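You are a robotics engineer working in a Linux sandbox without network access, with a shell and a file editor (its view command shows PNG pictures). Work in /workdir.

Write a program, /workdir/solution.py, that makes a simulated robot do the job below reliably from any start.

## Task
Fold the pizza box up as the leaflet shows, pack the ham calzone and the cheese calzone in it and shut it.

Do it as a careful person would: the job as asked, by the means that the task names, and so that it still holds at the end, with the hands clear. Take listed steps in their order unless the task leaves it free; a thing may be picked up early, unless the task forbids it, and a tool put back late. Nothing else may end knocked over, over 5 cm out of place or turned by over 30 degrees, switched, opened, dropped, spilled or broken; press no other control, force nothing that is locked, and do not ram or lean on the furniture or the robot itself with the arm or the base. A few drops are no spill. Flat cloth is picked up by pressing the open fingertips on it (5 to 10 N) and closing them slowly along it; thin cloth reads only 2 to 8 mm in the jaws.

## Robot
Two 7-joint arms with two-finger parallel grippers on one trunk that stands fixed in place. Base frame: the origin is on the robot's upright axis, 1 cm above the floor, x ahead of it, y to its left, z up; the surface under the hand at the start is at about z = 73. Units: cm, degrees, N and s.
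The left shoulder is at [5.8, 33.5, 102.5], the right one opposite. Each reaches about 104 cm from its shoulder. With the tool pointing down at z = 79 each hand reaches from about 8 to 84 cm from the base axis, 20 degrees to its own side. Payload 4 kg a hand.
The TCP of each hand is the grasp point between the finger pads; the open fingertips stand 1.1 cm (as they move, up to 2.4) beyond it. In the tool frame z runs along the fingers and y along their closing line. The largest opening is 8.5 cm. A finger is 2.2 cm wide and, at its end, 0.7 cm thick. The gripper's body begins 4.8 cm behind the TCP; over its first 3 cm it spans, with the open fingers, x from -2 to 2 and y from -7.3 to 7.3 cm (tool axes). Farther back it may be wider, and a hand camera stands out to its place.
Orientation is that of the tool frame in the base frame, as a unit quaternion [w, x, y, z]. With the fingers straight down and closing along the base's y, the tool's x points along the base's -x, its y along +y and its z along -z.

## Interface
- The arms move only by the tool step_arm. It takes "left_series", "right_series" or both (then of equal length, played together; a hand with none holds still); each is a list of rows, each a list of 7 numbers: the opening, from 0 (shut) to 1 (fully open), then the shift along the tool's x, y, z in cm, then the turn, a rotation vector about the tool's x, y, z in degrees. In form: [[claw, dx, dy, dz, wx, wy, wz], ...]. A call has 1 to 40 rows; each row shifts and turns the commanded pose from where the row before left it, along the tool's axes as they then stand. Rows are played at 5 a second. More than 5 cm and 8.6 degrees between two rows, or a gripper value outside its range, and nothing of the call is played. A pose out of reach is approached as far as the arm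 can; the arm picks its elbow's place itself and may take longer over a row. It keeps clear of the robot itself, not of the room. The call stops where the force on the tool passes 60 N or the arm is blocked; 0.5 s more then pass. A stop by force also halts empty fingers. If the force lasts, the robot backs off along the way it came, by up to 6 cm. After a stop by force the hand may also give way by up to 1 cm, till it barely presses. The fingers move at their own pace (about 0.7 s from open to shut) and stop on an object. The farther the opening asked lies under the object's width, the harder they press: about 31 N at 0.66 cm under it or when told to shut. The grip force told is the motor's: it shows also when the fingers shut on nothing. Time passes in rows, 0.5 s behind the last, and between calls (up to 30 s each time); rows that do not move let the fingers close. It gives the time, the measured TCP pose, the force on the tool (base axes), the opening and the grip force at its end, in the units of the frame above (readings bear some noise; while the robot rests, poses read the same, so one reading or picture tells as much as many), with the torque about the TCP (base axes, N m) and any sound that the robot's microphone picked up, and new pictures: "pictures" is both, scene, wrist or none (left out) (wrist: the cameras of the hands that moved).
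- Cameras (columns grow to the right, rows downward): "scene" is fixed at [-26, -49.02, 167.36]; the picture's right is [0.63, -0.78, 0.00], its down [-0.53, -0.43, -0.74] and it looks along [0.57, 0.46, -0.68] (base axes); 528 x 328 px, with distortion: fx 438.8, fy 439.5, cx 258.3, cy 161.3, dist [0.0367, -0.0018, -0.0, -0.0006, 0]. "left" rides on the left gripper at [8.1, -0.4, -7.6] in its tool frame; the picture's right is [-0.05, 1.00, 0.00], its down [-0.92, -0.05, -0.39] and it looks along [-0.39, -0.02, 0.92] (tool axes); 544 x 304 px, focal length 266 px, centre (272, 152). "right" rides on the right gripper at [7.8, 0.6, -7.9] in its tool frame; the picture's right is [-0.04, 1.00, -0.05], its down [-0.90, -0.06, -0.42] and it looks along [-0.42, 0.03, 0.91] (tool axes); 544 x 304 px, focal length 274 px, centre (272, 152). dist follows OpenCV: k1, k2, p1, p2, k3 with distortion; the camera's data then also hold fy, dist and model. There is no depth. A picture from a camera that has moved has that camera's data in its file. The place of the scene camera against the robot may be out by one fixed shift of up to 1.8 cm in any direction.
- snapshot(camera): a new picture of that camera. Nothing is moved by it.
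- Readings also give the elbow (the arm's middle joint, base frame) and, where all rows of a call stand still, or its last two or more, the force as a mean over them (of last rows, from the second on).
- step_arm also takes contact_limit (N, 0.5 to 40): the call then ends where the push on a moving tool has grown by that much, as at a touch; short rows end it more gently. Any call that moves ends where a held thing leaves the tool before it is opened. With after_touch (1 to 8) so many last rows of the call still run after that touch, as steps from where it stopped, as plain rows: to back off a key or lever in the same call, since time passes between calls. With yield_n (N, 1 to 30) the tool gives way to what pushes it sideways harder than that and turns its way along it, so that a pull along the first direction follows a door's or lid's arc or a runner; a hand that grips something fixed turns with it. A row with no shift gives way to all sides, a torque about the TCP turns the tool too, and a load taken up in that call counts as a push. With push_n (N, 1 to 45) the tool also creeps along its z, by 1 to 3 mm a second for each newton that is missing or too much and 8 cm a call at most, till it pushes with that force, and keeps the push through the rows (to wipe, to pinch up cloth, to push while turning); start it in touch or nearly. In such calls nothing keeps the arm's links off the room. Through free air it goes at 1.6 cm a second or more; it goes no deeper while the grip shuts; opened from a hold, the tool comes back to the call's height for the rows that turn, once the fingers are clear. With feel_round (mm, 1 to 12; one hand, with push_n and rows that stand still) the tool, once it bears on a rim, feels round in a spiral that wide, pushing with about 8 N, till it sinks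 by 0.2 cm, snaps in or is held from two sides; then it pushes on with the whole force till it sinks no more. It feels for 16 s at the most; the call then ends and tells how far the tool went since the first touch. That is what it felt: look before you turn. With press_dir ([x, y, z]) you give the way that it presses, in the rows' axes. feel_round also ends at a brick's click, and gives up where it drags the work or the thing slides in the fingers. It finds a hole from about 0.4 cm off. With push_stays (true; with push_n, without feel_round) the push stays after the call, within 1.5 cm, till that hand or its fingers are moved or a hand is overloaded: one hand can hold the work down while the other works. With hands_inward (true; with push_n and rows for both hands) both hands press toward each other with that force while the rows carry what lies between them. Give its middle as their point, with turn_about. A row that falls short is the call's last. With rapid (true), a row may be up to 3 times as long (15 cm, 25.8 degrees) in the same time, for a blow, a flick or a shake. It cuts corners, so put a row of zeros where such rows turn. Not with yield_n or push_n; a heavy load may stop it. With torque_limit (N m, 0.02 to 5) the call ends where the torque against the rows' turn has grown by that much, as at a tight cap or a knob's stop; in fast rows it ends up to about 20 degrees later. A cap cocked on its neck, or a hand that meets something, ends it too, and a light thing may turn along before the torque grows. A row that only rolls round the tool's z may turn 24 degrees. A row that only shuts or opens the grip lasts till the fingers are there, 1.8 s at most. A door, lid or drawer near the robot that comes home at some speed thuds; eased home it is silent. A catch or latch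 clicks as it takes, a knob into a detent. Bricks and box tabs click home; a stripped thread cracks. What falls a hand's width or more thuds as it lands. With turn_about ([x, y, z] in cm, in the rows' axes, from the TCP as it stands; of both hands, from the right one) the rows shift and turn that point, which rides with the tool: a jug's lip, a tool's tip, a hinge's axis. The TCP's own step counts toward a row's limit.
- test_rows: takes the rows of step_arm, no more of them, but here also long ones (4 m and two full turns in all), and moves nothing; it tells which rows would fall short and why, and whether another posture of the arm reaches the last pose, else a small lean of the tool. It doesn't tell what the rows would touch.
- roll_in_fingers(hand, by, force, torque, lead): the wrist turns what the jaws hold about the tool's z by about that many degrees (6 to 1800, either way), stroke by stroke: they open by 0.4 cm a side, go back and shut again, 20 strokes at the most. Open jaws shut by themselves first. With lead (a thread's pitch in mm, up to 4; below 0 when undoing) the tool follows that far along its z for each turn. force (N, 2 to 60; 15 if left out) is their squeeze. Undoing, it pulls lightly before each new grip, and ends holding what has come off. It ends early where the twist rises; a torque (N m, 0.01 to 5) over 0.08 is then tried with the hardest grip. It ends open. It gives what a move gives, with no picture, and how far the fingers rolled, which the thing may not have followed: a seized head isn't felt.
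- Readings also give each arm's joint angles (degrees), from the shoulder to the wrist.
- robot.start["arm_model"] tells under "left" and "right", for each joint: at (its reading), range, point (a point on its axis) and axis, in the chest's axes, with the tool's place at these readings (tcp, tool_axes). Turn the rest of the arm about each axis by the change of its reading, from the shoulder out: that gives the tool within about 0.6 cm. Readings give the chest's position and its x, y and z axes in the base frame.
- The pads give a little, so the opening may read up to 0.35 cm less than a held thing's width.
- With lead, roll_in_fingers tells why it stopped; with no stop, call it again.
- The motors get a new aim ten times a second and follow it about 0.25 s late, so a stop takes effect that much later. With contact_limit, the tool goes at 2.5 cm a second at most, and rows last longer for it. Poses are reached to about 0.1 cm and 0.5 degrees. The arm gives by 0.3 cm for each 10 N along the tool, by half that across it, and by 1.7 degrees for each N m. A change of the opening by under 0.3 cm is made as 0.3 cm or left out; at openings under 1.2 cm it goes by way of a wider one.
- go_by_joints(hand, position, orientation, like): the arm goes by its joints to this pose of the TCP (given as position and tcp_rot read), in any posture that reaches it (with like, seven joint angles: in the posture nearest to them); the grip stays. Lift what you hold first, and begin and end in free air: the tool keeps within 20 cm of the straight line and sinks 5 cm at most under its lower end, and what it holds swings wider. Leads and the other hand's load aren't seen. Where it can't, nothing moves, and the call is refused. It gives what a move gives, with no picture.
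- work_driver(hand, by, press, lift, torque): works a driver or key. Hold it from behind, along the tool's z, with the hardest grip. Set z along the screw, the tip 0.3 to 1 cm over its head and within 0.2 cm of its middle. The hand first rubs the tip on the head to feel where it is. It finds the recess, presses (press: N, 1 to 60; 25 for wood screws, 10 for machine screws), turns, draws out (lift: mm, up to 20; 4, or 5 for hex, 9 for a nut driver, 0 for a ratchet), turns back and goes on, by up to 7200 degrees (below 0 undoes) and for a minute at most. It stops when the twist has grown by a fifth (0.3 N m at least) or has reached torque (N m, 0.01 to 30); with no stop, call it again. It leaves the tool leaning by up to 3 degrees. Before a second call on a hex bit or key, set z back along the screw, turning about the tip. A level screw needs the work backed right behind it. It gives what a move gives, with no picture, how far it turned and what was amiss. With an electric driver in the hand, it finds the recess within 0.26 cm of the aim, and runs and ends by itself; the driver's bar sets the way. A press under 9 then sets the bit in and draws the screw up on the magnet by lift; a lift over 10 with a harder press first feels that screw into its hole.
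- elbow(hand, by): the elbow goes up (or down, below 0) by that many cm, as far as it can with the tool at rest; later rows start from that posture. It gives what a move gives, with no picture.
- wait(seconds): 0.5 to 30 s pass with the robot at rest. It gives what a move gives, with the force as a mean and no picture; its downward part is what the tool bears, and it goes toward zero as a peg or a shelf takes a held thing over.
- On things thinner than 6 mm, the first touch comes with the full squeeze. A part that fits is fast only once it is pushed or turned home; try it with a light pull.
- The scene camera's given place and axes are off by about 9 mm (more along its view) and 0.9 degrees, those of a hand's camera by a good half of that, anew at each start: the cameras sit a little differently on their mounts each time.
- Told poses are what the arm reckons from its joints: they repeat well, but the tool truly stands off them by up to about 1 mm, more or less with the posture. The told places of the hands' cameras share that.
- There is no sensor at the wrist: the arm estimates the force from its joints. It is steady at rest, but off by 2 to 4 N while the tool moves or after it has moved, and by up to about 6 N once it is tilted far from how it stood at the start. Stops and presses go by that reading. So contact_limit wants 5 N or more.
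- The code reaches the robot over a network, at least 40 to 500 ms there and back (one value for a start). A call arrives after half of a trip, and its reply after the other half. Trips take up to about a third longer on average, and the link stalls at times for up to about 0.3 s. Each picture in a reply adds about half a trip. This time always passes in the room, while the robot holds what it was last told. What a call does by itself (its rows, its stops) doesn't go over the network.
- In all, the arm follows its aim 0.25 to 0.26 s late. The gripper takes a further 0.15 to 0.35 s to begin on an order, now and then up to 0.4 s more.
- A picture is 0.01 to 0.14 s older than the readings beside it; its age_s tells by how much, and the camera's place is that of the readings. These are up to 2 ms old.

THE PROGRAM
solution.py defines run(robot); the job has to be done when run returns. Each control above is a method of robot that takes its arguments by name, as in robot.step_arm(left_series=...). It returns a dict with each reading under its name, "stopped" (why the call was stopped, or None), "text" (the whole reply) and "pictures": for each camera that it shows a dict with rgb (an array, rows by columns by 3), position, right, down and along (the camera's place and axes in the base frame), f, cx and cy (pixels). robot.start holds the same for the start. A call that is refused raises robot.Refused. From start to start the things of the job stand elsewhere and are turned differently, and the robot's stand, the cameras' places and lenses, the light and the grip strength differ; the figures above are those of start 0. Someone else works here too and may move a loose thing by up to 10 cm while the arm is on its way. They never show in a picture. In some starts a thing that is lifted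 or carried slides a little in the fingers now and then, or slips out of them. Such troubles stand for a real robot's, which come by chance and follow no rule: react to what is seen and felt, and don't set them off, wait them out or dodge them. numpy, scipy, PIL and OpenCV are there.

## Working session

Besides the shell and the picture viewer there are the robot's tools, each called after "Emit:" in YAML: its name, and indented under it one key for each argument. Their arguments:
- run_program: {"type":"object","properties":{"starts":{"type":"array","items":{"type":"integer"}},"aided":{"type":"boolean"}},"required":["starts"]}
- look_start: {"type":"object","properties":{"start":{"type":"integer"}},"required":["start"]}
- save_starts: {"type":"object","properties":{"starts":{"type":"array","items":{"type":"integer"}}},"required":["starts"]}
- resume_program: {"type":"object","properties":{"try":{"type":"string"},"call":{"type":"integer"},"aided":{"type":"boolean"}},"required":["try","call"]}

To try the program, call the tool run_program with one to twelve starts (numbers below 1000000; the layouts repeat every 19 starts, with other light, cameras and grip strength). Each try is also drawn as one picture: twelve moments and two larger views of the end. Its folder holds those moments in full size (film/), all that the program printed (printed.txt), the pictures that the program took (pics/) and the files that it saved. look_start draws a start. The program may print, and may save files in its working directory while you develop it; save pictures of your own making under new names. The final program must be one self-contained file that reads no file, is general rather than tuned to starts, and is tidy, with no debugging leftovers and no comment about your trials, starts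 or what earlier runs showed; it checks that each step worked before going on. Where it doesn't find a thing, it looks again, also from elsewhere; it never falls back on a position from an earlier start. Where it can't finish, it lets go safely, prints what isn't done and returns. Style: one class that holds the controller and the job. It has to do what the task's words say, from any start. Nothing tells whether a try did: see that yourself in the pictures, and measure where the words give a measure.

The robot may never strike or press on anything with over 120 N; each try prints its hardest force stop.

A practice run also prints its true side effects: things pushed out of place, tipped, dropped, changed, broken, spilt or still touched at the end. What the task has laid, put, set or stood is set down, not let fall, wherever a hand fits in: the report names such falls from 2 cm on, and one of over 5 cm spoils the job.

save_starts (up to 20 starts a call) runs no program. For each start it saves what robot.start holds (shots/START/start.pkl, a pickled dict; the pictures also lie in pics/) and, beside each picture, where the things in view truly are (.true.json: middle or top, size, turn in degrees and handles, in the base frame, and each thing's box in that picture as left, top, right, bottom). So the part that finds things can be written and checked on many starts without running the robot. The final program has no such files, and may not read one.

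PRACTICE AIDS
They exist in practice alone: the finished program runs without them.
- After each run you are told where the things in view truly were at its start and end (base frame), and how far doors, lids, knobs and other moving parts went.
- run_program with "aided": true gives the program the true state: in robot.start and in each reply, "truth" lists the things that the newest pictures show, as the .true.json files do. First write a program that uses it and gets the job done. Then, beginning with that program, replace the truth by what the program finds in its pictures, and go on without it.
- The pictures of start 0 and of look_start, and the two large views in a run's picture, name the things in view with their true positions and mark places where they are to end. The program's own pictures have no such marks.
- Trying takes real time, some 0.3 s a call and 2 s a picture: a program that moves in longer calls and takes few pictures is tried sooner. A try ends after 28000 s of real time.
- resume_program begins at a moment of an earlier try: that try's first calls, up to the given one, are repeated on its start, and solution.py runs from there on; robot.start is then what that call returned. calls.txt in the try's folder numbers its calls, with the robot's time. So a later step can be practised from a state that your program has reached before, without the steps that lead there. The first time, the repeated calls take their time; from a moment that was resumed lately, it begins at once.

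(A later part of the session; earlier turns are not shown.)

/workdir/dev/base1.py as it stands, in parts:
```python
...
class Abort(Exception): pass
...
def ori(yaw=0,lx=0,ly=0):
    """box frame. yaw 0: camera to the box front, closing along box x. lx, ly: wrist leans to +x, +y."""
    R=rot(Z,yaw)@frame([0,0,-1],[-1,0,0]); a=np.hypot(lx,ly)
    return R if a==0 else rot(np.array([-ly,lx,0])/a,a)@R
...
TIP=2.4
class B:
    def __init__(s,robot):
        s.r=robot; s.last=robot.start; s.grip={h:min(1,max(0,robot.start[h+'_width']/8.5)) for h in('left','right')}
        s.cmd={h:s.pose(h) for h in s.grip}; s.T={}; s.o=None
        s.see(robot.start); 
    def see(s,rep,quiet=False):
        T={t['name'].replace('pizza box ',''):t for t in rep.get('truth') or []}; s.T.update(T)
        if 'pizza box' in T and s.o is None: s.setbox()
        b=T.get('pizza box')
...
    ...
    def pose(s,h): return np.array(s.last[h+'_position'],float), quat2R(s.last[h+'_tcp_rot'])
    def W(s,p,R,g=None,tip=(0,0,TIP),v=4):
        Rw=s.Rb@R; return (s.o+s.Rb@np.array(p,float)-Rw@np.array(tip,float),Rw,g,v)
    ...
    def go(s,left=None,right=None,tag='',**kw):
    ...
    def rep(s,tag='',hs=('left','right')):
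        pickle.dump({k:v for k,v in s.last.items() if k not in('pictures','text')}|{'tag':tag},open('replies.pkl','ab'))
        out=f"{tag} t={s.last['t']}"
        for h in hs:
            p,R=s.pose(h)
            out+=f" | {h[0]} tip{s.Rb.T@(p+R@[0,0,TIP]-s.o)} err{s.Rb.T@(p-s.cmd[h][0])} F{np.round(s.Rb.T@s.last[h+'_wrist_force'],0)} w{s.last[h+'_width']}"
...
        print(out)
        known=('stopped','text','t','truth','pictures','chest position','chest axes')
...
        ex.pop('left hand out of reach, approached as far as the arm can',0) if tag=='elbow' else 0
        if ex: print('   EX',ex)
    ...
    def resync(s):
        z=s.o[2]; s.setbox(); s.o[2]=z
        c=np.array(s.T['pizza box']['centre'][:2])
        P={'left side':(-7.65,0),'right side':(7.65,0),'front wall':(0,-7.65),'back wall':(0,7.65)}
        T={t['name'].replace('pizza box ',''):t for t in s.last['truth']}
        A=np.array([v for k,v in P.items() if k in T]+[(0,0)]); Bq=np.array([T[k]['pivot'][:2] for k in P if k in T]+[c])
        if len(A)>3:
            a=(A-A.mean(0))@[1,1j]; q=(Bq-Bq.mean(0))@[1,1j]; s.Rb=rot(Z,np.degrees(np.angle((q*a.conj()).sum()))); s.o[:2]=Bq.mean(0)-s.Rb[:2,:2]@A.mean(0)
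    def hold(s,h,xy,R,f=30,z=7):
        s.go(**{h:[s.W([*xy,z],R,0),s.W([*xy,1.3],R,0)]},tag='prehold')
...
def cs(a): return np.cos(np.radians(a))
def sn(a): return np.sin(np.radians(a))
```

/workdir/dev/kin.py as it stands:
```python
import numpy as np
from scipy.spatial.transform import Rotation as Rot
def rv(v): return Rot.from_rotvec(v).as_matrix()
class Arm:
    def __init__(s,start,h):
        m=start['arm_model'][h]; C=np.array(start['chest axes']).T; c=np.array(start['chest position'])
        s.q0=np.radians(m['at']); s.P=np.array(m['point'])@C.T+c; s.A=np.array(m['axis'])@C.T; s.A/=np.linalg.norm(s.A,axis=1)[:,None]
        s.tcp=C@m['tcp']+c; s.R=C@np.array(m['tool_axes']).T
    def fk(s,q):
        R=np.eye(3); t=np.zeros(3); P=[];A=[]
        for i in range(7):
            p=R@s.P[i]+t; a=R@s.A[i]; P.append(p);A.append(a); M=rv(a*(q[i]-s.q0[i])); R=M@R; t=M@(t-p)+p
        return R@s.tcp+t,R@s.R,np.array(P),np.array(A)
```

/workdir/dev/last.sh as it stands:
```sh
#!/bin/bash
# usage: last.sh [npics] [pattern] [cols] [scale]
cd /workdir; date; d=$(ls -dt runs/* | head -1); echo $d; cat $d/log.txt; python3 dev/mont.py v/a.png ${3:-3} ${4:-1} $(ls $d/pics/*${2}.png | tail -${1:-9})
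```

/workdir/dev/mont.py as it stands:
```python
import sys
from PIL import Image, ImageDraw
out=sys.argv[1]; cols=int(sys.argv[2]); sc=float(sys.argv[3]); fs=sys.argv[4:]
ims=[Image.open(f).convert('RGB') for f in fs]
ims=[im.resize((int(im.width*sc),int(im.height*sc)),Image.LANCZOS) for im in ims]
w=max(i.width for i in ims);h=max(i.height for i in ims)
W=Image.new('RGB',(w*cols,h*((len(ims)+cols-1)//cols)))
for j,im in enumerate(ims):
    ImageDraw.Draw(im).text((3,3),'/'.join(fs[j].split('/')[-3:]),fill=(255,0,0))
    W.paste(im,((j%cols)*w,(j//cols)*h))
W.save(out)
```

View /workdir/v/a.png

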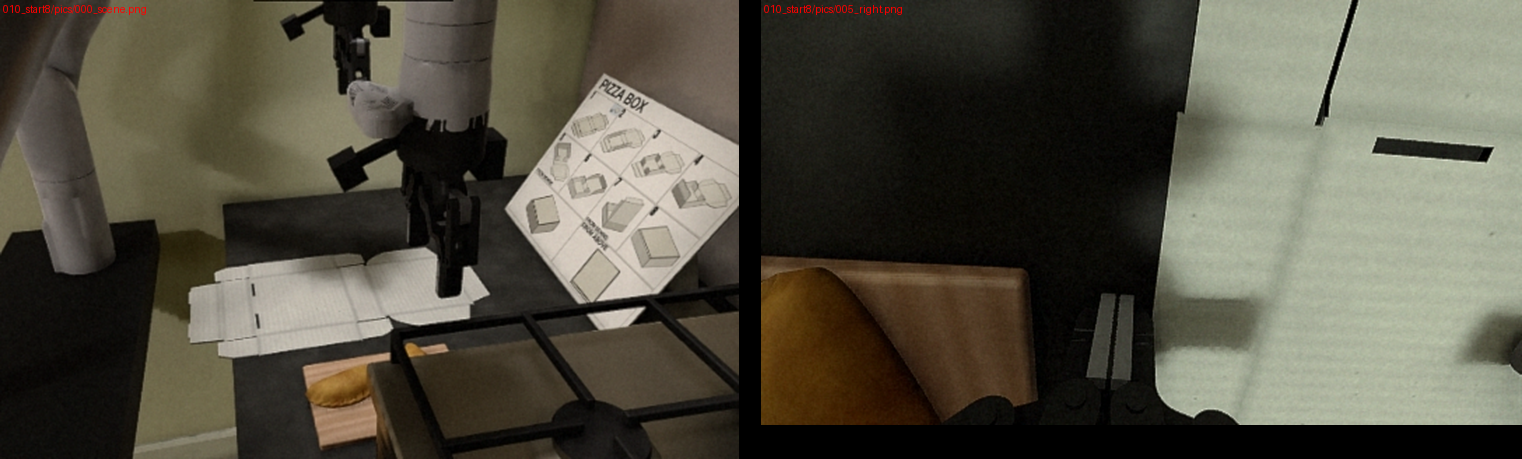

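```bash
cd /workdir && cat >> dev/kin.py <<'E'
    def ik(s,p,R,psi,h):
        """postures for a pose at swivel psi (deg, + = elbow to the left)"""
        S=np.array([6,33 if h=='left' else -33,102.47]); a,b=42.08,31.43
        Wc=p-30.95*R[:,2]; d=np.linalg.norm(Wc-S); n=(Wc-S)/d
        if d>a+b-0.3 or d<25: return []
        up=np.array([0,0,1.])-n*n[2]; up/=np.linalg.norm(up); lf=np.cross(up,n)
        l=(a*a-b*b+d*d)/2/d; E=S+l*n+np.sqrt(a*a-l*l)*(up*np.cos(np.radians(psi))+lf*np.sin(np.radians(psi)))
        u=(E-S)/a; f=(Wc-E)/b; y=np.cross(u,f); y/=np.linalg.norm(y)
        A=np.column_stack([np.cross(y,u),y,u]); F=np.column_stack([np.cross(y,f),y,f])
        e1=Rot.from_matrix(A).as_euler('ZYZ'); e2=Rot.from_matrix(F.T@R@np.diag([-1,-1,1])).as_euler('ZYZ')
        sg=np.array([-1,1,1,1,1,1,1] if h=='left' else [1,1,-1,1,-1,1,-1]); out=[]
        fl=lambda e:(e,e*[1,-1,1]+[np.pi,0,np.pi])
        for x1 in fl(e1):
            for x2 in fl(e2):
                q=sg*np.r_[x1,np.arccos(u@f),x2]
                for _ in range(3):
                    pp,RR,P,Ax=s.fk(q); q=q+np.linalg.pinv(np.vstack([np.cross(Ax,pp-P).T/30,Ax.T]),0.01)@np.r_[(p-pp)/30,Rot.from_matrix(R@RR.T).as_rotvec()]
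                out.append((np.degrees(q)+180)%360-180)
        return out
E
python3 - <<'E'
s=open('dev/base1.py').read()
s=s.replace("SH={",open('dev/kin.py').read()+"SH={",1)
s=s.replace("HOLD=(","""    def jgo(s,h,wp,psi=None):
        p,R,g,_=wp; psi=(-5 if h=='left' else -10) if psi is None else psi
        q0=np.array(s.last[h+'_joint angles']); lim=np.array([160,120,160,143,160,110,165])
        qs=[q for q in s.arm[h].ik(p,R,psi,h) if (abs(q)<lim).all()]
        if not qs: print('no ik',h,p); raise Abort()
        q=min(qs,key=lambda q:np.linalg.norm(q-q0))
        s.last=s.r.go_by_joints(hand=h,position=p.tolist(),orientation=np.roll(Rot.from_matrix(R).as_quat(),1).tolist(),like=q.tolist())
        s.cmd[h]=(p,R); s.rep('jgo',[h])
        if abs(s.last[h+'_joint angles']-q).max()>2 or s.last['stopped']: print(q0,q,s.last[h+'_joint angles'],s.last['stopped'])
        if s.last['stopped']: raise Abort()
HOLD=(""",1)
import pickle
st=pickle.load(open('shots/8/start.pkl','rb'))
s=s.replace("class B:","ST="+repr({k:st[k] for k in('arm_model','chest axes','chest position')})+"\nclass B:")
s=s.replace("        s.see(robot.start); ","        s.see(robot.start); s.arm={h:Arm(ST,h) for h in s.grip}")
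s=s.replace("        s.go(**{h:[s.W([*xy,z],R,0),s.W([*xy,1.3],R,0)]},tag='prehold')","        s.jgo(h,s.W([*xy,z],R,0)); s.go(**{h:[s.W([*xy,z],R,0)]*3+[s.W([*xy,1.3],R,0)]},tag='prehold')")
s=s.replace("f=30,z=7","f=35,z=9")
open('dev/base1.py','w').write(s)
E
cat dev/base1.py > solution.py; cat >> solution.py <<'E'
def main(robot):
    b=B(robot); W=b.W
    b.o[2]-=0.02; b.resync()
    b.hold('left',(-3,0),ori(0,-20))
    R=ori(90,-3); t=(-1.1,0,TIP)
    b.jgo('right',W([14,0,9],R))
    b.go(right=[W([14,0,9],R,0)]*3+[W([14,0,1],R,0)],tag='x',pictures='wrist')
    b.go(right=[W([14,0,-1],R,v=0.15)],tag='touch',contact_limit=5)
    p,Rm=b.pose('right'); z=(p+Rm@t)[2]-b.o[2]; print('z',z)
    b.go(right=[W([11,0,z+0.03],R,tip=t,v=0.1)],tag='edge',contact_limit=6)
    p,Rm=b.pose('right'); x=(b.Rb.T@(p+Rm@t-b.o))[0]; print('x',x)
    for pre in (0.1,0.2,0.3,0.4,0.5,0.7,0.9):
        r=4.3-pre
        b.go(right=[W([13,0,1.5],R,tip=t),W([12.5,0,z],R,tip=t,v=0.4),W([x-pre,0,z],R,tip=t,v=0.4),HOLD],tag=f'pre{pre}')
        b.go(right=[W([x-4.3+r*cs(a),0,z+4.3*sn(a)],R,tip=t,v=0.35) for a in (10,20,28)],tag='lift')
        if b.T['right side']['now']>10: break
E
```

```text
(no output)
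```

Emit:
run_program:
  starts: [8]
  aided: true

```text
start 8: the program ran to its end; ended at 68 s after 21 calls; force stops 0; side effects: pizza box is still touched; picture: runs/011_start8/film.png
truly, at the start (base frame, cm): pizza box middle [40.5, 12.3, 74.8], turned -89.0 degrees; ham calzone middle [53.9, -9.2, 77.0], turned 110.0 degrees; pizza box inside top [40.7, 12.3, 75.0], turned -89.0 degrees; cheese calzone middle [43.9, -10.2, 77.0], turned -165.0 degrees; baking board middle [49.1, -10.7, 75.2], turned -89.0 degrees; pizza box left back ear middle [50.2, 22.2, 74.8], turned to 0.0 degrees (shut 90.0, open 0.0); pizza box back wall middle [50.4, 12.4, 74.8], turned to -0.0 degrees (shut 90.0, open 0.0); pizza box left lid wing middle [59.8, 21.4, 74.8], turned to 0.0 degrees (shut 90.0, open 0.0); pizza box left side middle [40.4, 22.1, 74.8], turned to 0.0 degrees (shut 90.0, open 0.0); pizza box lid middle [59.7, 12.6, 74.8], turned to -0.0 degrees (shut 90.0, open 0.0); pizza box right back ear middle [50.4, 2.7, 74.8], turned to 0.0 degrees (shut 90.0, open 0.0); pizza box right lid wing middle [60.1, 3.7, 74.8], turned to 0.0 degrees (shut 90.0, open 0.0); pizza box lid flap middle [68.5, 12.7, 74.8], turned to 0.0 degrees (shut 90.0, open 0.0); pizza box right side middle [40.7, 2.5, 74.8], turned to 0.0 degrees (shut 90.0, open 0.0); pizza box left front ear middle [30.4, 22.0, 74.8], turned to -0.0 degrees (shut 90.0, open 0.0); pizza box front wall middle [30.7, 12.2, 74.8], turned to -0.0 degrees (shut 90.0, open 0.0)
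truly, at the end (base frame, cm): pizza box middle [40.6, 12.3, 74.8], turned -89.0 degrees; ham calzone middle [53.9, -9.2, 77.0], turned 110.0 degrees; pizza box inside top [40.8, 12.3, 75.0], turned -89.0 degrees; cheese calzone middle [43.9, -10.2, 77.0], turned -165.0 degrees; pizza box right side middle [40.7, 2.5, 74.8], turned to 0.0 degrees (shut 90.0, open 0.0); pizza box left side middle [40.5, 22.1, 74.8], turned to 0.0 degrees (shut 90.0, open 0.0); pizza box back wall middle [50.4, 12.4, 74.8], turned to 0.0 degrees (shut 90.0, open 0.0); pizza box front wall middle [30.8, 12.2, 74.8], turned to -0.0 degrees (shut 90.0, open 0.0); pizza box right back ear middle [50.5, 2.6, 74.8], turned to 0.0 degrees (shut 90.0, open 0.0); pizza box right front ear middle [30.7, 2.4, 74.8], turned to 0.0 degrees (shut 90.0, open 0.0); pizza box left back ear middle [50.3, 22.2, 74.8], turned to 0.0 degrees (shut 90.0, open 0.0); pizza box left front ear middle [30.5, 22.0, 74.8], turned to 0.0 degrees (shut 90.0, open 0.0); pizza box wall top middle [28.3, 12.2, 74.8], turned to -0.0 degrees (shut 90.0, open 0.0); baking board middle [49.1, -10.7, 75.2], turned -89.0 degrees; pizza box inner wall middle [25.9, 12.1, 74.8], turned to -0.0 degrees (shut 90.0, open 0.0); pizza box lid middle [59.7, 12.5, 74.8], turned to -0.0 degrees (shut 90.0, open 0.0)
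truly, parts that move: pizza box left back ear turns from 90 (shut) to 0 (open) degrees: 0 at the start, 0 to 0 on the way, 0 at the end; pizza box back wall turns from 90 (shut) to 0 (open) degrees: -0 at the start, -0 to -0 on the way, 0 at the end; pizza box left lid wing turns from 90 (shut) to 0 (open) degrees: 0 at the start, 0 to 0 on the way, 0 at the end; pizza box left side turns from 90 (shut) to 0 (open) degrees: 0 at the start, 0 to 0 on the way, 0 at the end; pizza box lid turns from 90 (shut) to 0 (open) degrees: -0 at the start, -0 to -0 on the way, -0 at the end; pizza box right back ear turns from 90 (shut) to 0 (open) degrees: 0 at the start, 0 to 0 on the way, 0 at the end; pizza box right lid wing turns from 90 (shut) to 0 (open) degrees: 0 at the start, 0 to 0 on the way, 0 at the end; pizza box lid flap turns from 90 (shut) to 0 (open) degrees: 0 at the start, 0 to 0 on the way, 0 at the end
```

```bash
/workdir/dev/last.sh 2 "" 2 1.4
```

```text
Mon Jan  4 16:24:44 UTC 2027
runs/011_start8
   #  ([40.5, 12.3, 74.8], -89.0, 0)
jgo t=7.8 | l tip[-3.  0.  9.] err[0. 0. 0.] F[ 2.  1. -0.] w8.52 oF-0
prehold t=10.3 | l tip[-3.  -0.   1.3] err[-0. -0. -0.] F[-0.  1.  0.] w0.0 oF0   #  ([40.5, 12.3, 74.8], -89.0, 0)
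hold t=12.5 | l tip[-3.  -0.   0.3] err[0. 0. 0.] F[-3. -3. 35.] w0.0 oF0   #  ([40.5, 12.3, 74.8], -89.0, 0)
jgo t=27.4 | r tip[14.  -0.1  9. ] err[-0.  -0.1  0. ] F[ 0.  2. -2.] w8.52 oF35
[-21.3  34.4 -62.3  83.7  30.5  80.1 138. ] [  32.8   35.9  -16.6   95.    14.7   53.4 -144.9] [34.7, 35.5, -13.7, 95.0, 12.4, 53.1, -143.2] None
x t=29.8 | r tip[14. -0.  1.] err[ 0. -0.  0.] F[-2.  1. -1.] w0.0 oF36   #  ([40.6, 12.3, 74.8], -89.0, 0)
touch t=32.1 | r tip[14.  -0.1  0. ] err[0. 0. 0.] F[-1.  0. -0.] w0.0 oF35   #  ([40.6, 12.3, 74.8], -89.0, 0)
z -0.017581420377211998
edge t=35.6 | r tip[13.1 -0.1  0.1] err[0. 0. 0.] F[ 1.  1. -1.] w0.0 oF35   #  ([40.6, 12.3, 74.8], -89.0, 0)
x 11.994331848835401
pre0.1 t=37.8 | r tip[13.1  0.1  0.1] err[0.1 0.1 0.1] F[ 2.  2. -2.] w0.0 oF35   #  ([40.6, 12.3, 74.8], -89.0, 0)
lift t=39.9 | r tip[12.5  0.1  2.1] err[0. 0. 0.] F[-2.  1. -2.] w0.0 oF35   # RS=1 ([40.6, 12.3, 74.8], -89.0, 0)
pre0.2 t=42.3 | r tip[13.1  0.   0. ] err[0.2 0.  0. ] F[ 3. -0.  0.] w0.0 oF34   # RS=1 ([40.6, 12.3, 74.8], -89.0, 0)
lift t=44.5 | r tip[12.5  0.   2.1] err[0.1 0.  0. ] F[-1.  1. -0.] w0.0 oF35   # RS=1 ([40.6, 12.3, 74.8], -89.0, 0)
pre0.3 t=46.9 | r tip[13.1  0.1  0. ] err[0.3 0.1 0. ] F[1. 1. 2.] w0.0 oF34   # RS=1 ([40.6, 12.3, 74.8], -89.0, 0)
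lift t=49.1 | r tip[12.3  0.   2.1] err[0. 0. 0.] F[-1.  1. -2.] w0.0 oF34   #  ([40.6, 12.3, 74.8], -89.0, 0)
pre0.4 t=51.4 | r tip[13.1  0.1  0. ] err[ 0.4  0.1 -0. ] F[ 5. -0.  0.] w0.0 oF35   #  ([40.6, 12.3, 74.8], -89.0, 0)
lift t=53.6 | r tip[12.2  0.   2. ] err[ 0.  0. -0.] F[-2.  1. -2.] w0.0 oF35   #  ([40.6, 12.3, 74.8], -89.0, 0)
pre0.5 t=56.0 | r tip[13.1  0.1  0.1] err[0.5 0.1 0. ] F[6. 1. 0.] w0.0 oF34   #  ([40.6, 12.3, 74.8], -89.0, 0)
lift t=58.2 | r tip[12.2  0.   2.1] err[0.1 0.  0.1] F[-1.  1.  0.] w0.0 oF34   #  ([40.6, 12.3, 74.8], -89.0, 0)
pre0.7 t=60.8 | r tip[13.1  0.1  0.1] err[0.7 0.1 0. ] F[8. 1. 2.] w0.0 oF34   #  ([40.6, 12.3, 74.8], -89.0, 0)
lift t=62.9 | r tip[12.1  0.1  2.1] err[0.1 0.  0. ] F[-1.  1. -1.] w0.0 oF35   #  ([40.6, 12.3, 74.8], -89.0, 0)
pre0.9 t=65.5 | r tip[13.1  0.1  0.1] err[0.9 0.1 0. ] F[11.  1.  3.] w0.0 oF34   #  ([40.6, 12.3, 74.8], -89.0, 0)
lift t=67.7 | r tip[11.9  0.   2.1] err[0.1 0.  0. ] F[-2.  1. -0.] w0.0 oF34   #  ([40.6, 12.3, 74.8], -89.0, 0)
```

```bash
cd /workdir && ls -la . dev runs && cat dev/base1.py
```

```text
.:
total 48
drwxr-xr-x  8 agent agent  4096 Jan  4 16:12 .
drwxr-xr-x 22 root  root   4096 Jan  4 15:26 ..
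drwxr-xr-x  2 agent agent  4096 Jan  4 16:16 dev
drwxr-xr-x  2 agent agent  4096 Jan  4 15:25 pics
drwxr-xr-x 11 agent agent  4096 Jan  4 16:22 runs
drwxr-xr-x 37 agent agent  4096 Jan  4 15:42 shots
-rw-r--r--  1 agent agent 12033 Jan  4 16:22 solution.py
drwxr-xr-x  3 agent agent  4096 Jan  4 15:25 start0
drwxr-xr-x  2 agent agent  4096 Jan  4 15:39 v

dev:
total 40
drwxr-xr-x 2 agent agent  4096 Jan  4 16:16 .
drwxr-xr-x 8 agent agent  4096 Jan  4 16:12 ..
-rw-r--r-- 1 agent agent  1475 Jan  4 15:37 base0.py
-rw-r--r-- 1 agent agent 11178 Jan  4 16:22 base1.py
-rw-r--r-- 1 agent agent  1950 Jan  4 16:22 kin.py
-rwxr-xr-x 1 agent agent   220 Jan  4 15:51 last.sh
-rw-r--r-- 1 agent agent   528 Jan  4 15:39 mont.py
-rw-r--r-- 1 agent agent  1478 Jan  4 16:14 tr.py

runs:
total 44
drwxr-xr-x 11 agent agent 4096 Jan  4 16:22 .
drwxr-xr-x  8 agent agent 4096 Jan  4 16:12 ..
drwxr-xr-x  4 agent agent 4096 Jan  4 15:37 002_start7
drwxr-xr-x  4 agent agent 4096 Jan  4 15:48 004_start13
drwxr-xr-x  4 agent agent 4096 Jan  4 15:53 005_start8
drwxr-xr-x  4 agent agent 4096 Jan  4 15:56 006_start8
drwxr-xr-x  4 agent agent 4096 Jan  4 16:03 007_start8
drwxr-xr-x  4 agent agent 4096 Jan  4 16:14 008_start8
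drwxr-xr-x  4 agent agent 4096 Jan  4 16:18 009_start8
drwxr-xr-x  4 agent agent 4096 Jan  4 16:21 010_start8
drwxr-xr-x  4 agent agent 4096 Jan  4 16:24 011_start8
import numpy as np, pickle, time
from scipy.spatial.transform import Rotation as Rot
np.set_printoptions(precision=1,suppress=True,linewidth=200)
_log=open('log.txt','w')
def print(*a): _log.write(('' if a and str(a[0])=='   #' else '\n')+' '.join(map(str,a))); _log.flush()
class Abort(Exception): pass
def run(robot):
    try: main(robot)
    except Abort: print('ABORT')
def quat2R(q): return Rot.from_quat([q[1],q[2],q[3],q[0]]).as_matrix()
def frame(z, y):
    z=np.array(z,float); z/=np.linalg.norm(z); y=np.array(y,float); y-=z*(y@z); y/=np.linalg.norm(y)
    return np.column_stack([np.cross(y,z),y,z])
def rot(ax,deg): return Rot.from_rotvec(np.array(ax,float)*np.radians(deg)).as_matrix()
X,Y,Z=np.eye(3)
def ori(yaw=0,lx=0,ly=0):
    """box frame. yaw 0: camera to the box front, closing along box x. lx, ly: wrist leans to +x, +y."""
    R=rot(Z,yaw)@frame([0,0,-1],[-1,0,0]); a=np.hypot(lx,ly)
    return R if a==0 else rot(np.array([-ly,lx,0])/a,a)@R
import numpy as np
from scipy.spatial.transform import Rotation as Rot
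def rv(v): return Rot.from_rotvec(v).as_matrix()
class Arm:
    def __init__(s,start,h):
        m=start['arm_model'][h]; C=np.array(start['chest axes']).T; c=np.array(start['chest position'])
        s.q0=np.radians(m['at']); s.P=np.array(m['point'])@C.T+c; s.A=np.array(m['axis'])@C.T; s.A/=np.linalg.norm(s.A,axis=1)[:,None]
        s.tcp=C@m['tcp']+c; s.R=C@np.array(m['tool_axes']).T
    def fk(s,q):
        R=np.eye(3); t=np.zeros(3); P=[];A=[]
        for i in range(7):
            p=R@s.P[i]+t; a=R@s.A[i]; P.append(p);A.append(a); M=rv(a*(q[i]-s.q0[i])); R=M@R; t=M@(t-p)+p
        return R@s.tcp+t,R@s.R,np.array(P),np.array(A)
    def ik(s,p,R,psi,h):
        """postures for a pose at swivel psi (deg, + = elbow to the left)"""
        S=np.array([6,33 if h=='left' else -33,102.47]); a,b=42.08,31.43
        Wc=p-30.95*R[:,2]; d=np.linalg.norm(Wc-S); n=(Wc-S)/d
        if d>a+b-0.3 or d<25: return []
        up=np.array([0,0,1.])-n*n[2]; up/=np.linalg.norm(up); lf=np.cross(up,n)
        l=(a*a-b*b+d*d)/2/d; E=S+l*n+np.sqrt(a*a-l*l)*(up*np.cos(np.radians(psi))+lf*np.sin(np.radians(psi)))
        u=(E-S)/a; f=(Wc-E)/b; y=np.cross(u,f); y/=np.linalg.norm(y)
        A=np.column_stack([np.cross(y,u),y,u]); F=np.column_stack([np.cross(y,f),y,f])
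        e1=Rot.from_matrix(A).as_euler('ZYZ'); e2=Rot.from_matrix(F.T@R@np.diag([-1,-1,1])).as_euler('ZYZ')
        sg=np.array([-1,1,1,1,1,1,1] if h=='left' else [1,1,-1,1,-1,1,-1]); out=[]
        fl=lambda e:(e,e*[1,-1,1]+[np.pi,0,np.pi])
        for x1 in fl(e1):
            for x2 in fl(e2):
                q=sg*np.r_[x1,np.arccos(u@f),x2]
                for _ in range(3):
                    pp,RR,P,Ax=s.fk(q); q=q+np.linalg.pinv(np.vstack([np.cross(Ax,pp-P).T/30,Ax.T]),0.01)@np.r_[(p-pp)/30,Rot.from_matrix(R@RR.T).as_rotvec()]
                out.append((np.degrees(q)+180)%360-180)
        return out
SH={'left side':'LS','right side':'RS','left front ear':'LFE','right front ear':'RFE','left back ear':'LBE','right back ear':'RBE','front wall':'FW','wall top':'WT','inner wall':'IW','back wall':'BW','lid':'LID','left lid wing':'LW','right lid wing':'RW','lid flap':'FL'}
TIP=2.4
ST={'arm_model': {'left': {'at': [-11.54, 28.0, -45.54, 78.12, 19.83, 81.87, 146.72], 'range': [[-175.0, 175.0], [-126.0, 126.0], [-175.0, 175.0], [2.0, 145.0], [-175.0, 175.0], [-117.0, 117.0], [-175.0, 175.0]], 'point': [[6.0, 33.0, -12.84], [5.89, 33.53, 0.0], [15.44, 36.13, 18.57], [24.82, 37.59, 37.36], [41.76, 25.73, 34.66], [50.51, 19.96, 33.18], [50.53, 19.94, 16.43]], 'axis': [[0.0, 0.0, -1.0], [-0.2001, 0.9798, 0.0], [0.46, 0.0939, 0.8829], [0.4773, 0.8123, -0.3351], [0.8274, -0.5439, -0.14], [0.5494, 0.8355, 0.0008], [0.0016, -0.0001, -1.0]], 'slides': [False, False, False, False, False, False, False], 'tcp': [50.55, 19.94, 2.23], 'tool_axes': [[-1.0, 0.0009, -0.0016], [0.0009, 1.0, -0.0001], [0.0016, -0.0001, -1.0]]}, 'right': {'at': [-21.31, 34.43, -62.35, 83.73, 30.55, 80.09, 137.98], 'range': [[-175.0, 175.0], [-126.0, 126.0], [-175.0, 175.0], [2.0, 145.0], [-175.0, 175.0], [-117.0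, 117.0], [-175.0, 175.0]], 'point': [[6.0, -33.0, -12.84], [5.8, -33.5, 0.0], [16.65, -38.42, 17.35], [27.41, -42.29, 35.03], [42.34, -28.1, 31.79], [50.08, -21.1, 29.98], [50.09, -21.07, 13.23]], 'axis': [[0.0, 0.0, 1.0], [0.3633, 0.9317, 0.0], [-0.5267, 0.2054, -0.8248], [-0.5121, 0.6979, 0.5008], [-0.732, -0.6596, 0.1707], [-0.6694, 0.7429, -0.0001], [-0.0011, -0.0009, 1.0]], 'slides': [False, False, False, False, False, False, False], 'tcp': [50.1, -21.06, -0.97], 'tool_axes': [[-1.0, -0.0001, -0.0011], [-0.0001, 1.0, 0.0009], [0.0011, 0.0009, -1.0]]}}, 'chest axes': [[1.0, 0.0, 0.0], [0.0, 1.0, 0.0], [0.0, 0.0, 1.0]], 'chest position': [-0.01, -0.0, 102.47]}
class B:
    def __init__(s,robot):
        s.r=robot; s.last=robot.start; s.grip={h:min(1,max(0,robot.start[h+'_width']/8.5)) for h in('left','right')}
        s.cmd={h:s.pose(h) for h in s.grip}; s.T={}; s.o=None
        s.see(robot.start); s.arm={h:Arm(ST,h) for h in s.grip}
    def see(s,rep,quiet=False):
        T={t['name'].replace('pizza box ',''):t for t in rep.get('truth') or []}; s.T.update(T)
        if 'pizza box' in T and s.o is None: s.setbox()
        b=T.get('pizza box')
        if not quiet: print('   #',' '.join(f"{v}={T[k]['now']:.0f}" for k,v in SH.items() if k in T and abs(T[k]['now'])>0.5), (b['centre'],b['yaw'],b['tilt']) if b else '')
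    def setbox(s):
        b=s.T['pizza box']; s.o=np.array([*b['centre'][:2],(sum(b['foot_top_z'])+b['centre'][2])/3-0.15]); s.Rb=rot(Z,b['yaw'])
    def look(s,cam='scene'): s.see(s.r.snapshot(camera=cam))
    def pose(s,h): return np.array(s.last[h+'_position'],float), quat2R(s.last[h+'_tcp_rot'])
    def W(s,p,R,g=None,tip=(0,0,TIP),v=4):
        Rw=s.Rb@R; return (s.o+s.Rb@np.array(p,float)-Rw@np.array(tip,float),Rw,g,v)
    def rows(s,h,wps):
        p0,R0=s.cmd[h]; rows=[]
        for p,R,g,v in wps:
            p=p0 if p is None else np.array(p,float); R=R0 if R is None else R
            if g is not None: s.grip[h]=g
            rv=Rot.from_matrix(R0.T@R).as_rotvec()
            n=int(max(1,np.ceil(np.linalg.norm(p-p0)/v-1e-6),np.ceil(np.degrees(np.linalg.norm(rv))/8)))
            for i in range(n):
                Ri=R0@Rot.from_rotvec(rv*i/n).as_matrix()
                rows.append([float(x) for x in (s.grip[h],*(Ri.T@(p-p0)/n),*np.degrees(rv/n))])
            p0,R0=p,R
        s.cmd[h]=(p0,R0); return rows
    def go(s,left=None,right=None,tag='',**kw):
        S={h:s.rows(h,w) for h,w in(('left',left),('right',right)) if w}
        n=max(map(len,S.values()))
        for h in S: S[h]+=[[s.grip[h],0,0,0,0,0,0]]*(n-len(S[h]))
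        for k in range(0,n,40):
            s.last=s.r.step_arm(**{h+'_series':S[h][k:k+40] for h in S},**kw)
            if s.last['stopped']:
                if 'as much as was asked' not in s.last['stopped']: print('STOP',s.last['stopped'])
                if 'blocked' in s.last['stopped']: s.rep(tag); raise Abort()
                for h in S: s.cmd[h]=s.pose(h)
                break
        if 'push_n' in kw or 'yield_n' in kw:
            for h in S: s.cmd[h]=s.pose(h)
        s.rep(tag,list(S))
        s.see(s.last)
        return s.last
    def rep(s,tag='',hs=('left','right')):
        pickle.dump({k:v for k,v in s.last.items() if k not in('pictures','text')}|{'tag':tag},open('replies.pkl','ab'))
        out=f"{tag} t={s.last['t']}"
        for h in hs:
            p,R=s.pose(h)
            out+=f" | {h[0]} tip{s.Rb.T@(p+R@[0,0,TIP]-s.o)} err{s.Rb.T@(p-s.cmd[h][0])} F{np.round(s.Rb.T@s.last[h+'_wrist_force'],0)} w{s.last[h+'_width']}"
        for h in {'left','right'}-set(hs): out+=f" oF{s.last[h+'_wrist_force'][2]:.0f}"
        print(out)
        known=('stopped','text','t','truth','pictures','chest position','chest axes')
        ex={k:v for k,v in s.last.items() if k not in known and not k.startswith(('left_','right_')) and 'joints allow' not in k and 'so far' not in k and 'stopped in' not in k}
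        ex.pop('left hand out of reach, approached as far as the arm can',0) if tag=='elbow' else 0
        if ex: print('   EX',ex)
    def elbow(s,h,by):
        s.last=s.r.elbow(hand=h,by=by); print('elbow',s.last[h+'_elbow'],s.last[h+'_joint angles'],s.last['stopped']); s.rep('elbow',[])
    def resync(s):
        z=s.o[2]; s.setbox(); s.o[2]=z
        c=np.array(s.T['pizza box']['centre'][:2])
        P={'left side':(-7.65,0),'right side':(7.65,0),'front wall':(0,-7.65),'back wall':(0,7.65)}
        T={t['name'].replace('pizza box ',''):t for t in s.last['truth']}
        A=np.array([v for k,v in P.items() if k in T]+[(0,0)]); Bq=np.array([T[k]['pivot'][:2] for k in P if k in T]+[c])
        if len(A)>3:
            a=(A-A.mean(0))@[1,1j]; q=(Bq-Bq.mean(0))@[1,1j]; s.Rb=rot(Z,np.degrees(np.angle((q*a.conj()).sum()))); s.o[:2]=Bq.mean(0)-s.Rb[:2,:2]@A.mean(0)
    def hold(s,h,xy,R,f=35,z=9):
        s.jgo(h,s.W([*xy,z],R,0)); s.go(**{h:[s.W([*xy,z],R,0)]*3+[s.W([*xy,1.3],R,0)]},tag='prehold')
        s.go(**{h:[HOLD]*8},tag='hold',push_n=f,push_stays=True,press_dir=[float(x) for x in R.T@[0,0,-1]])
    def up(s,h,d=7):
        p,R=s.cmd[h]=s.pose(h); s.go(**{h:[(p-R[:,2],R,None,0.5),(p-R[:,2]+[0,0,d],R,None,4)]},tag='up')
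    def crease(s,h,hinge,out,L,R,peak,wipe=True):
        out=np.array([*out,0.]); H=np.array([*hinge,0.]); d=R.T@-out
        t=(1.1*np.sign(d[0])*(abs(d[0])>.3),0.68*np.sign(d[1])*(abs(d[1])>.3),TIP)
        P=lambda u,z,v=0.5,g=None: s.W(H+out*u+Z*z,R,g,tip=t,v=v)
        r=L-0.75
        s.go(**{h:[P(L+1,6.5,4,0),P(L+1,0.8,4),P(L+0.6,0,0.4)]},tag='down',pictures='wrist')
        s.go(**{h:[P(r,0,0.4),HOLD]+[P(r*cs(a),r*sn(a)*1.1,0.35) for a in range(10,81,10)]},tag='lift')
        if not wipe: return P
        zt=0.15+L*sn(peak)-0.15*cs(peak); zw=max(zt,0.65*L)
        s.go(**{h:[P(L*0.6,L*0.95),P(L+0.3,L*0.65),P(L+0.3,0.8),P(L*0.8,0.9),P(0.25*L,zw),P(-L*0.75-0.4,zw),P(L*cs(peak)-0.4,zt),HOLD]},tag='wipe')
        s.go(**{h:[P(-L*0.5,zw),P(L*0.4,zw),P(L*0.4,6.5,2)]},tag='rel')
    def ear(s,h,sx,sy,R,x=5.5):
        P=lambda x,y,z=2.3,v=0.8: s.W([sx*x,sy*y,z],R,0,v=v)
        s.go(**{h:[P(10.8,10.6,6.5,4),P(10.8,10.6,v=2),P(7.5,10.8),P(5,9.3),P(4.3,7.3),P(4.3,5.3),P(x,4.2),HOLD]},tag='ear')
        s.go(**{h:[P(4.3,5.3),P(4.3,9),P(4.3,9,7,2)]},tag='rel')
    def jgo(s,h,wp,psi=None):
        p,R,g,_=wp; psi=(-5 if h=='left' else -10) if psi is None else psi
        q0=np.array(s.last[h+'_joint angles']); lim=np.array([160,120,160,143,160,110,165])
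        qs=[q for q in s.arm[h].ik(p,R,psi,h) if (abs(q)<lim).all()]
        if not qs: print('no ik',h,p); raise Abort()
        q=min(qs,key=lambda q:np.linalg.norm(q-q0))
        s.last=s.r.go_by_joints(hand=h,position=p.tolist(),orientation=np.roll(Rot.from_matrix(R).as_quat(),1).tolist(),like=q.tolist())
        s.cmd[h]=(p,R); s.rep('jgo',[h])
        if abs(s.last[h+'_joint angles']-q).max()>2 or s.last['stopped']: print(q0,q,s.last[h+'_joint angles'],s.last['stopped'])
        if s.last['stopped']: raise Abort()
HOLD=(None,None,None,1)

def cs(a): return np.cos(np.radians(a))
def sn(a): return np.sin(np.radians(a))
```

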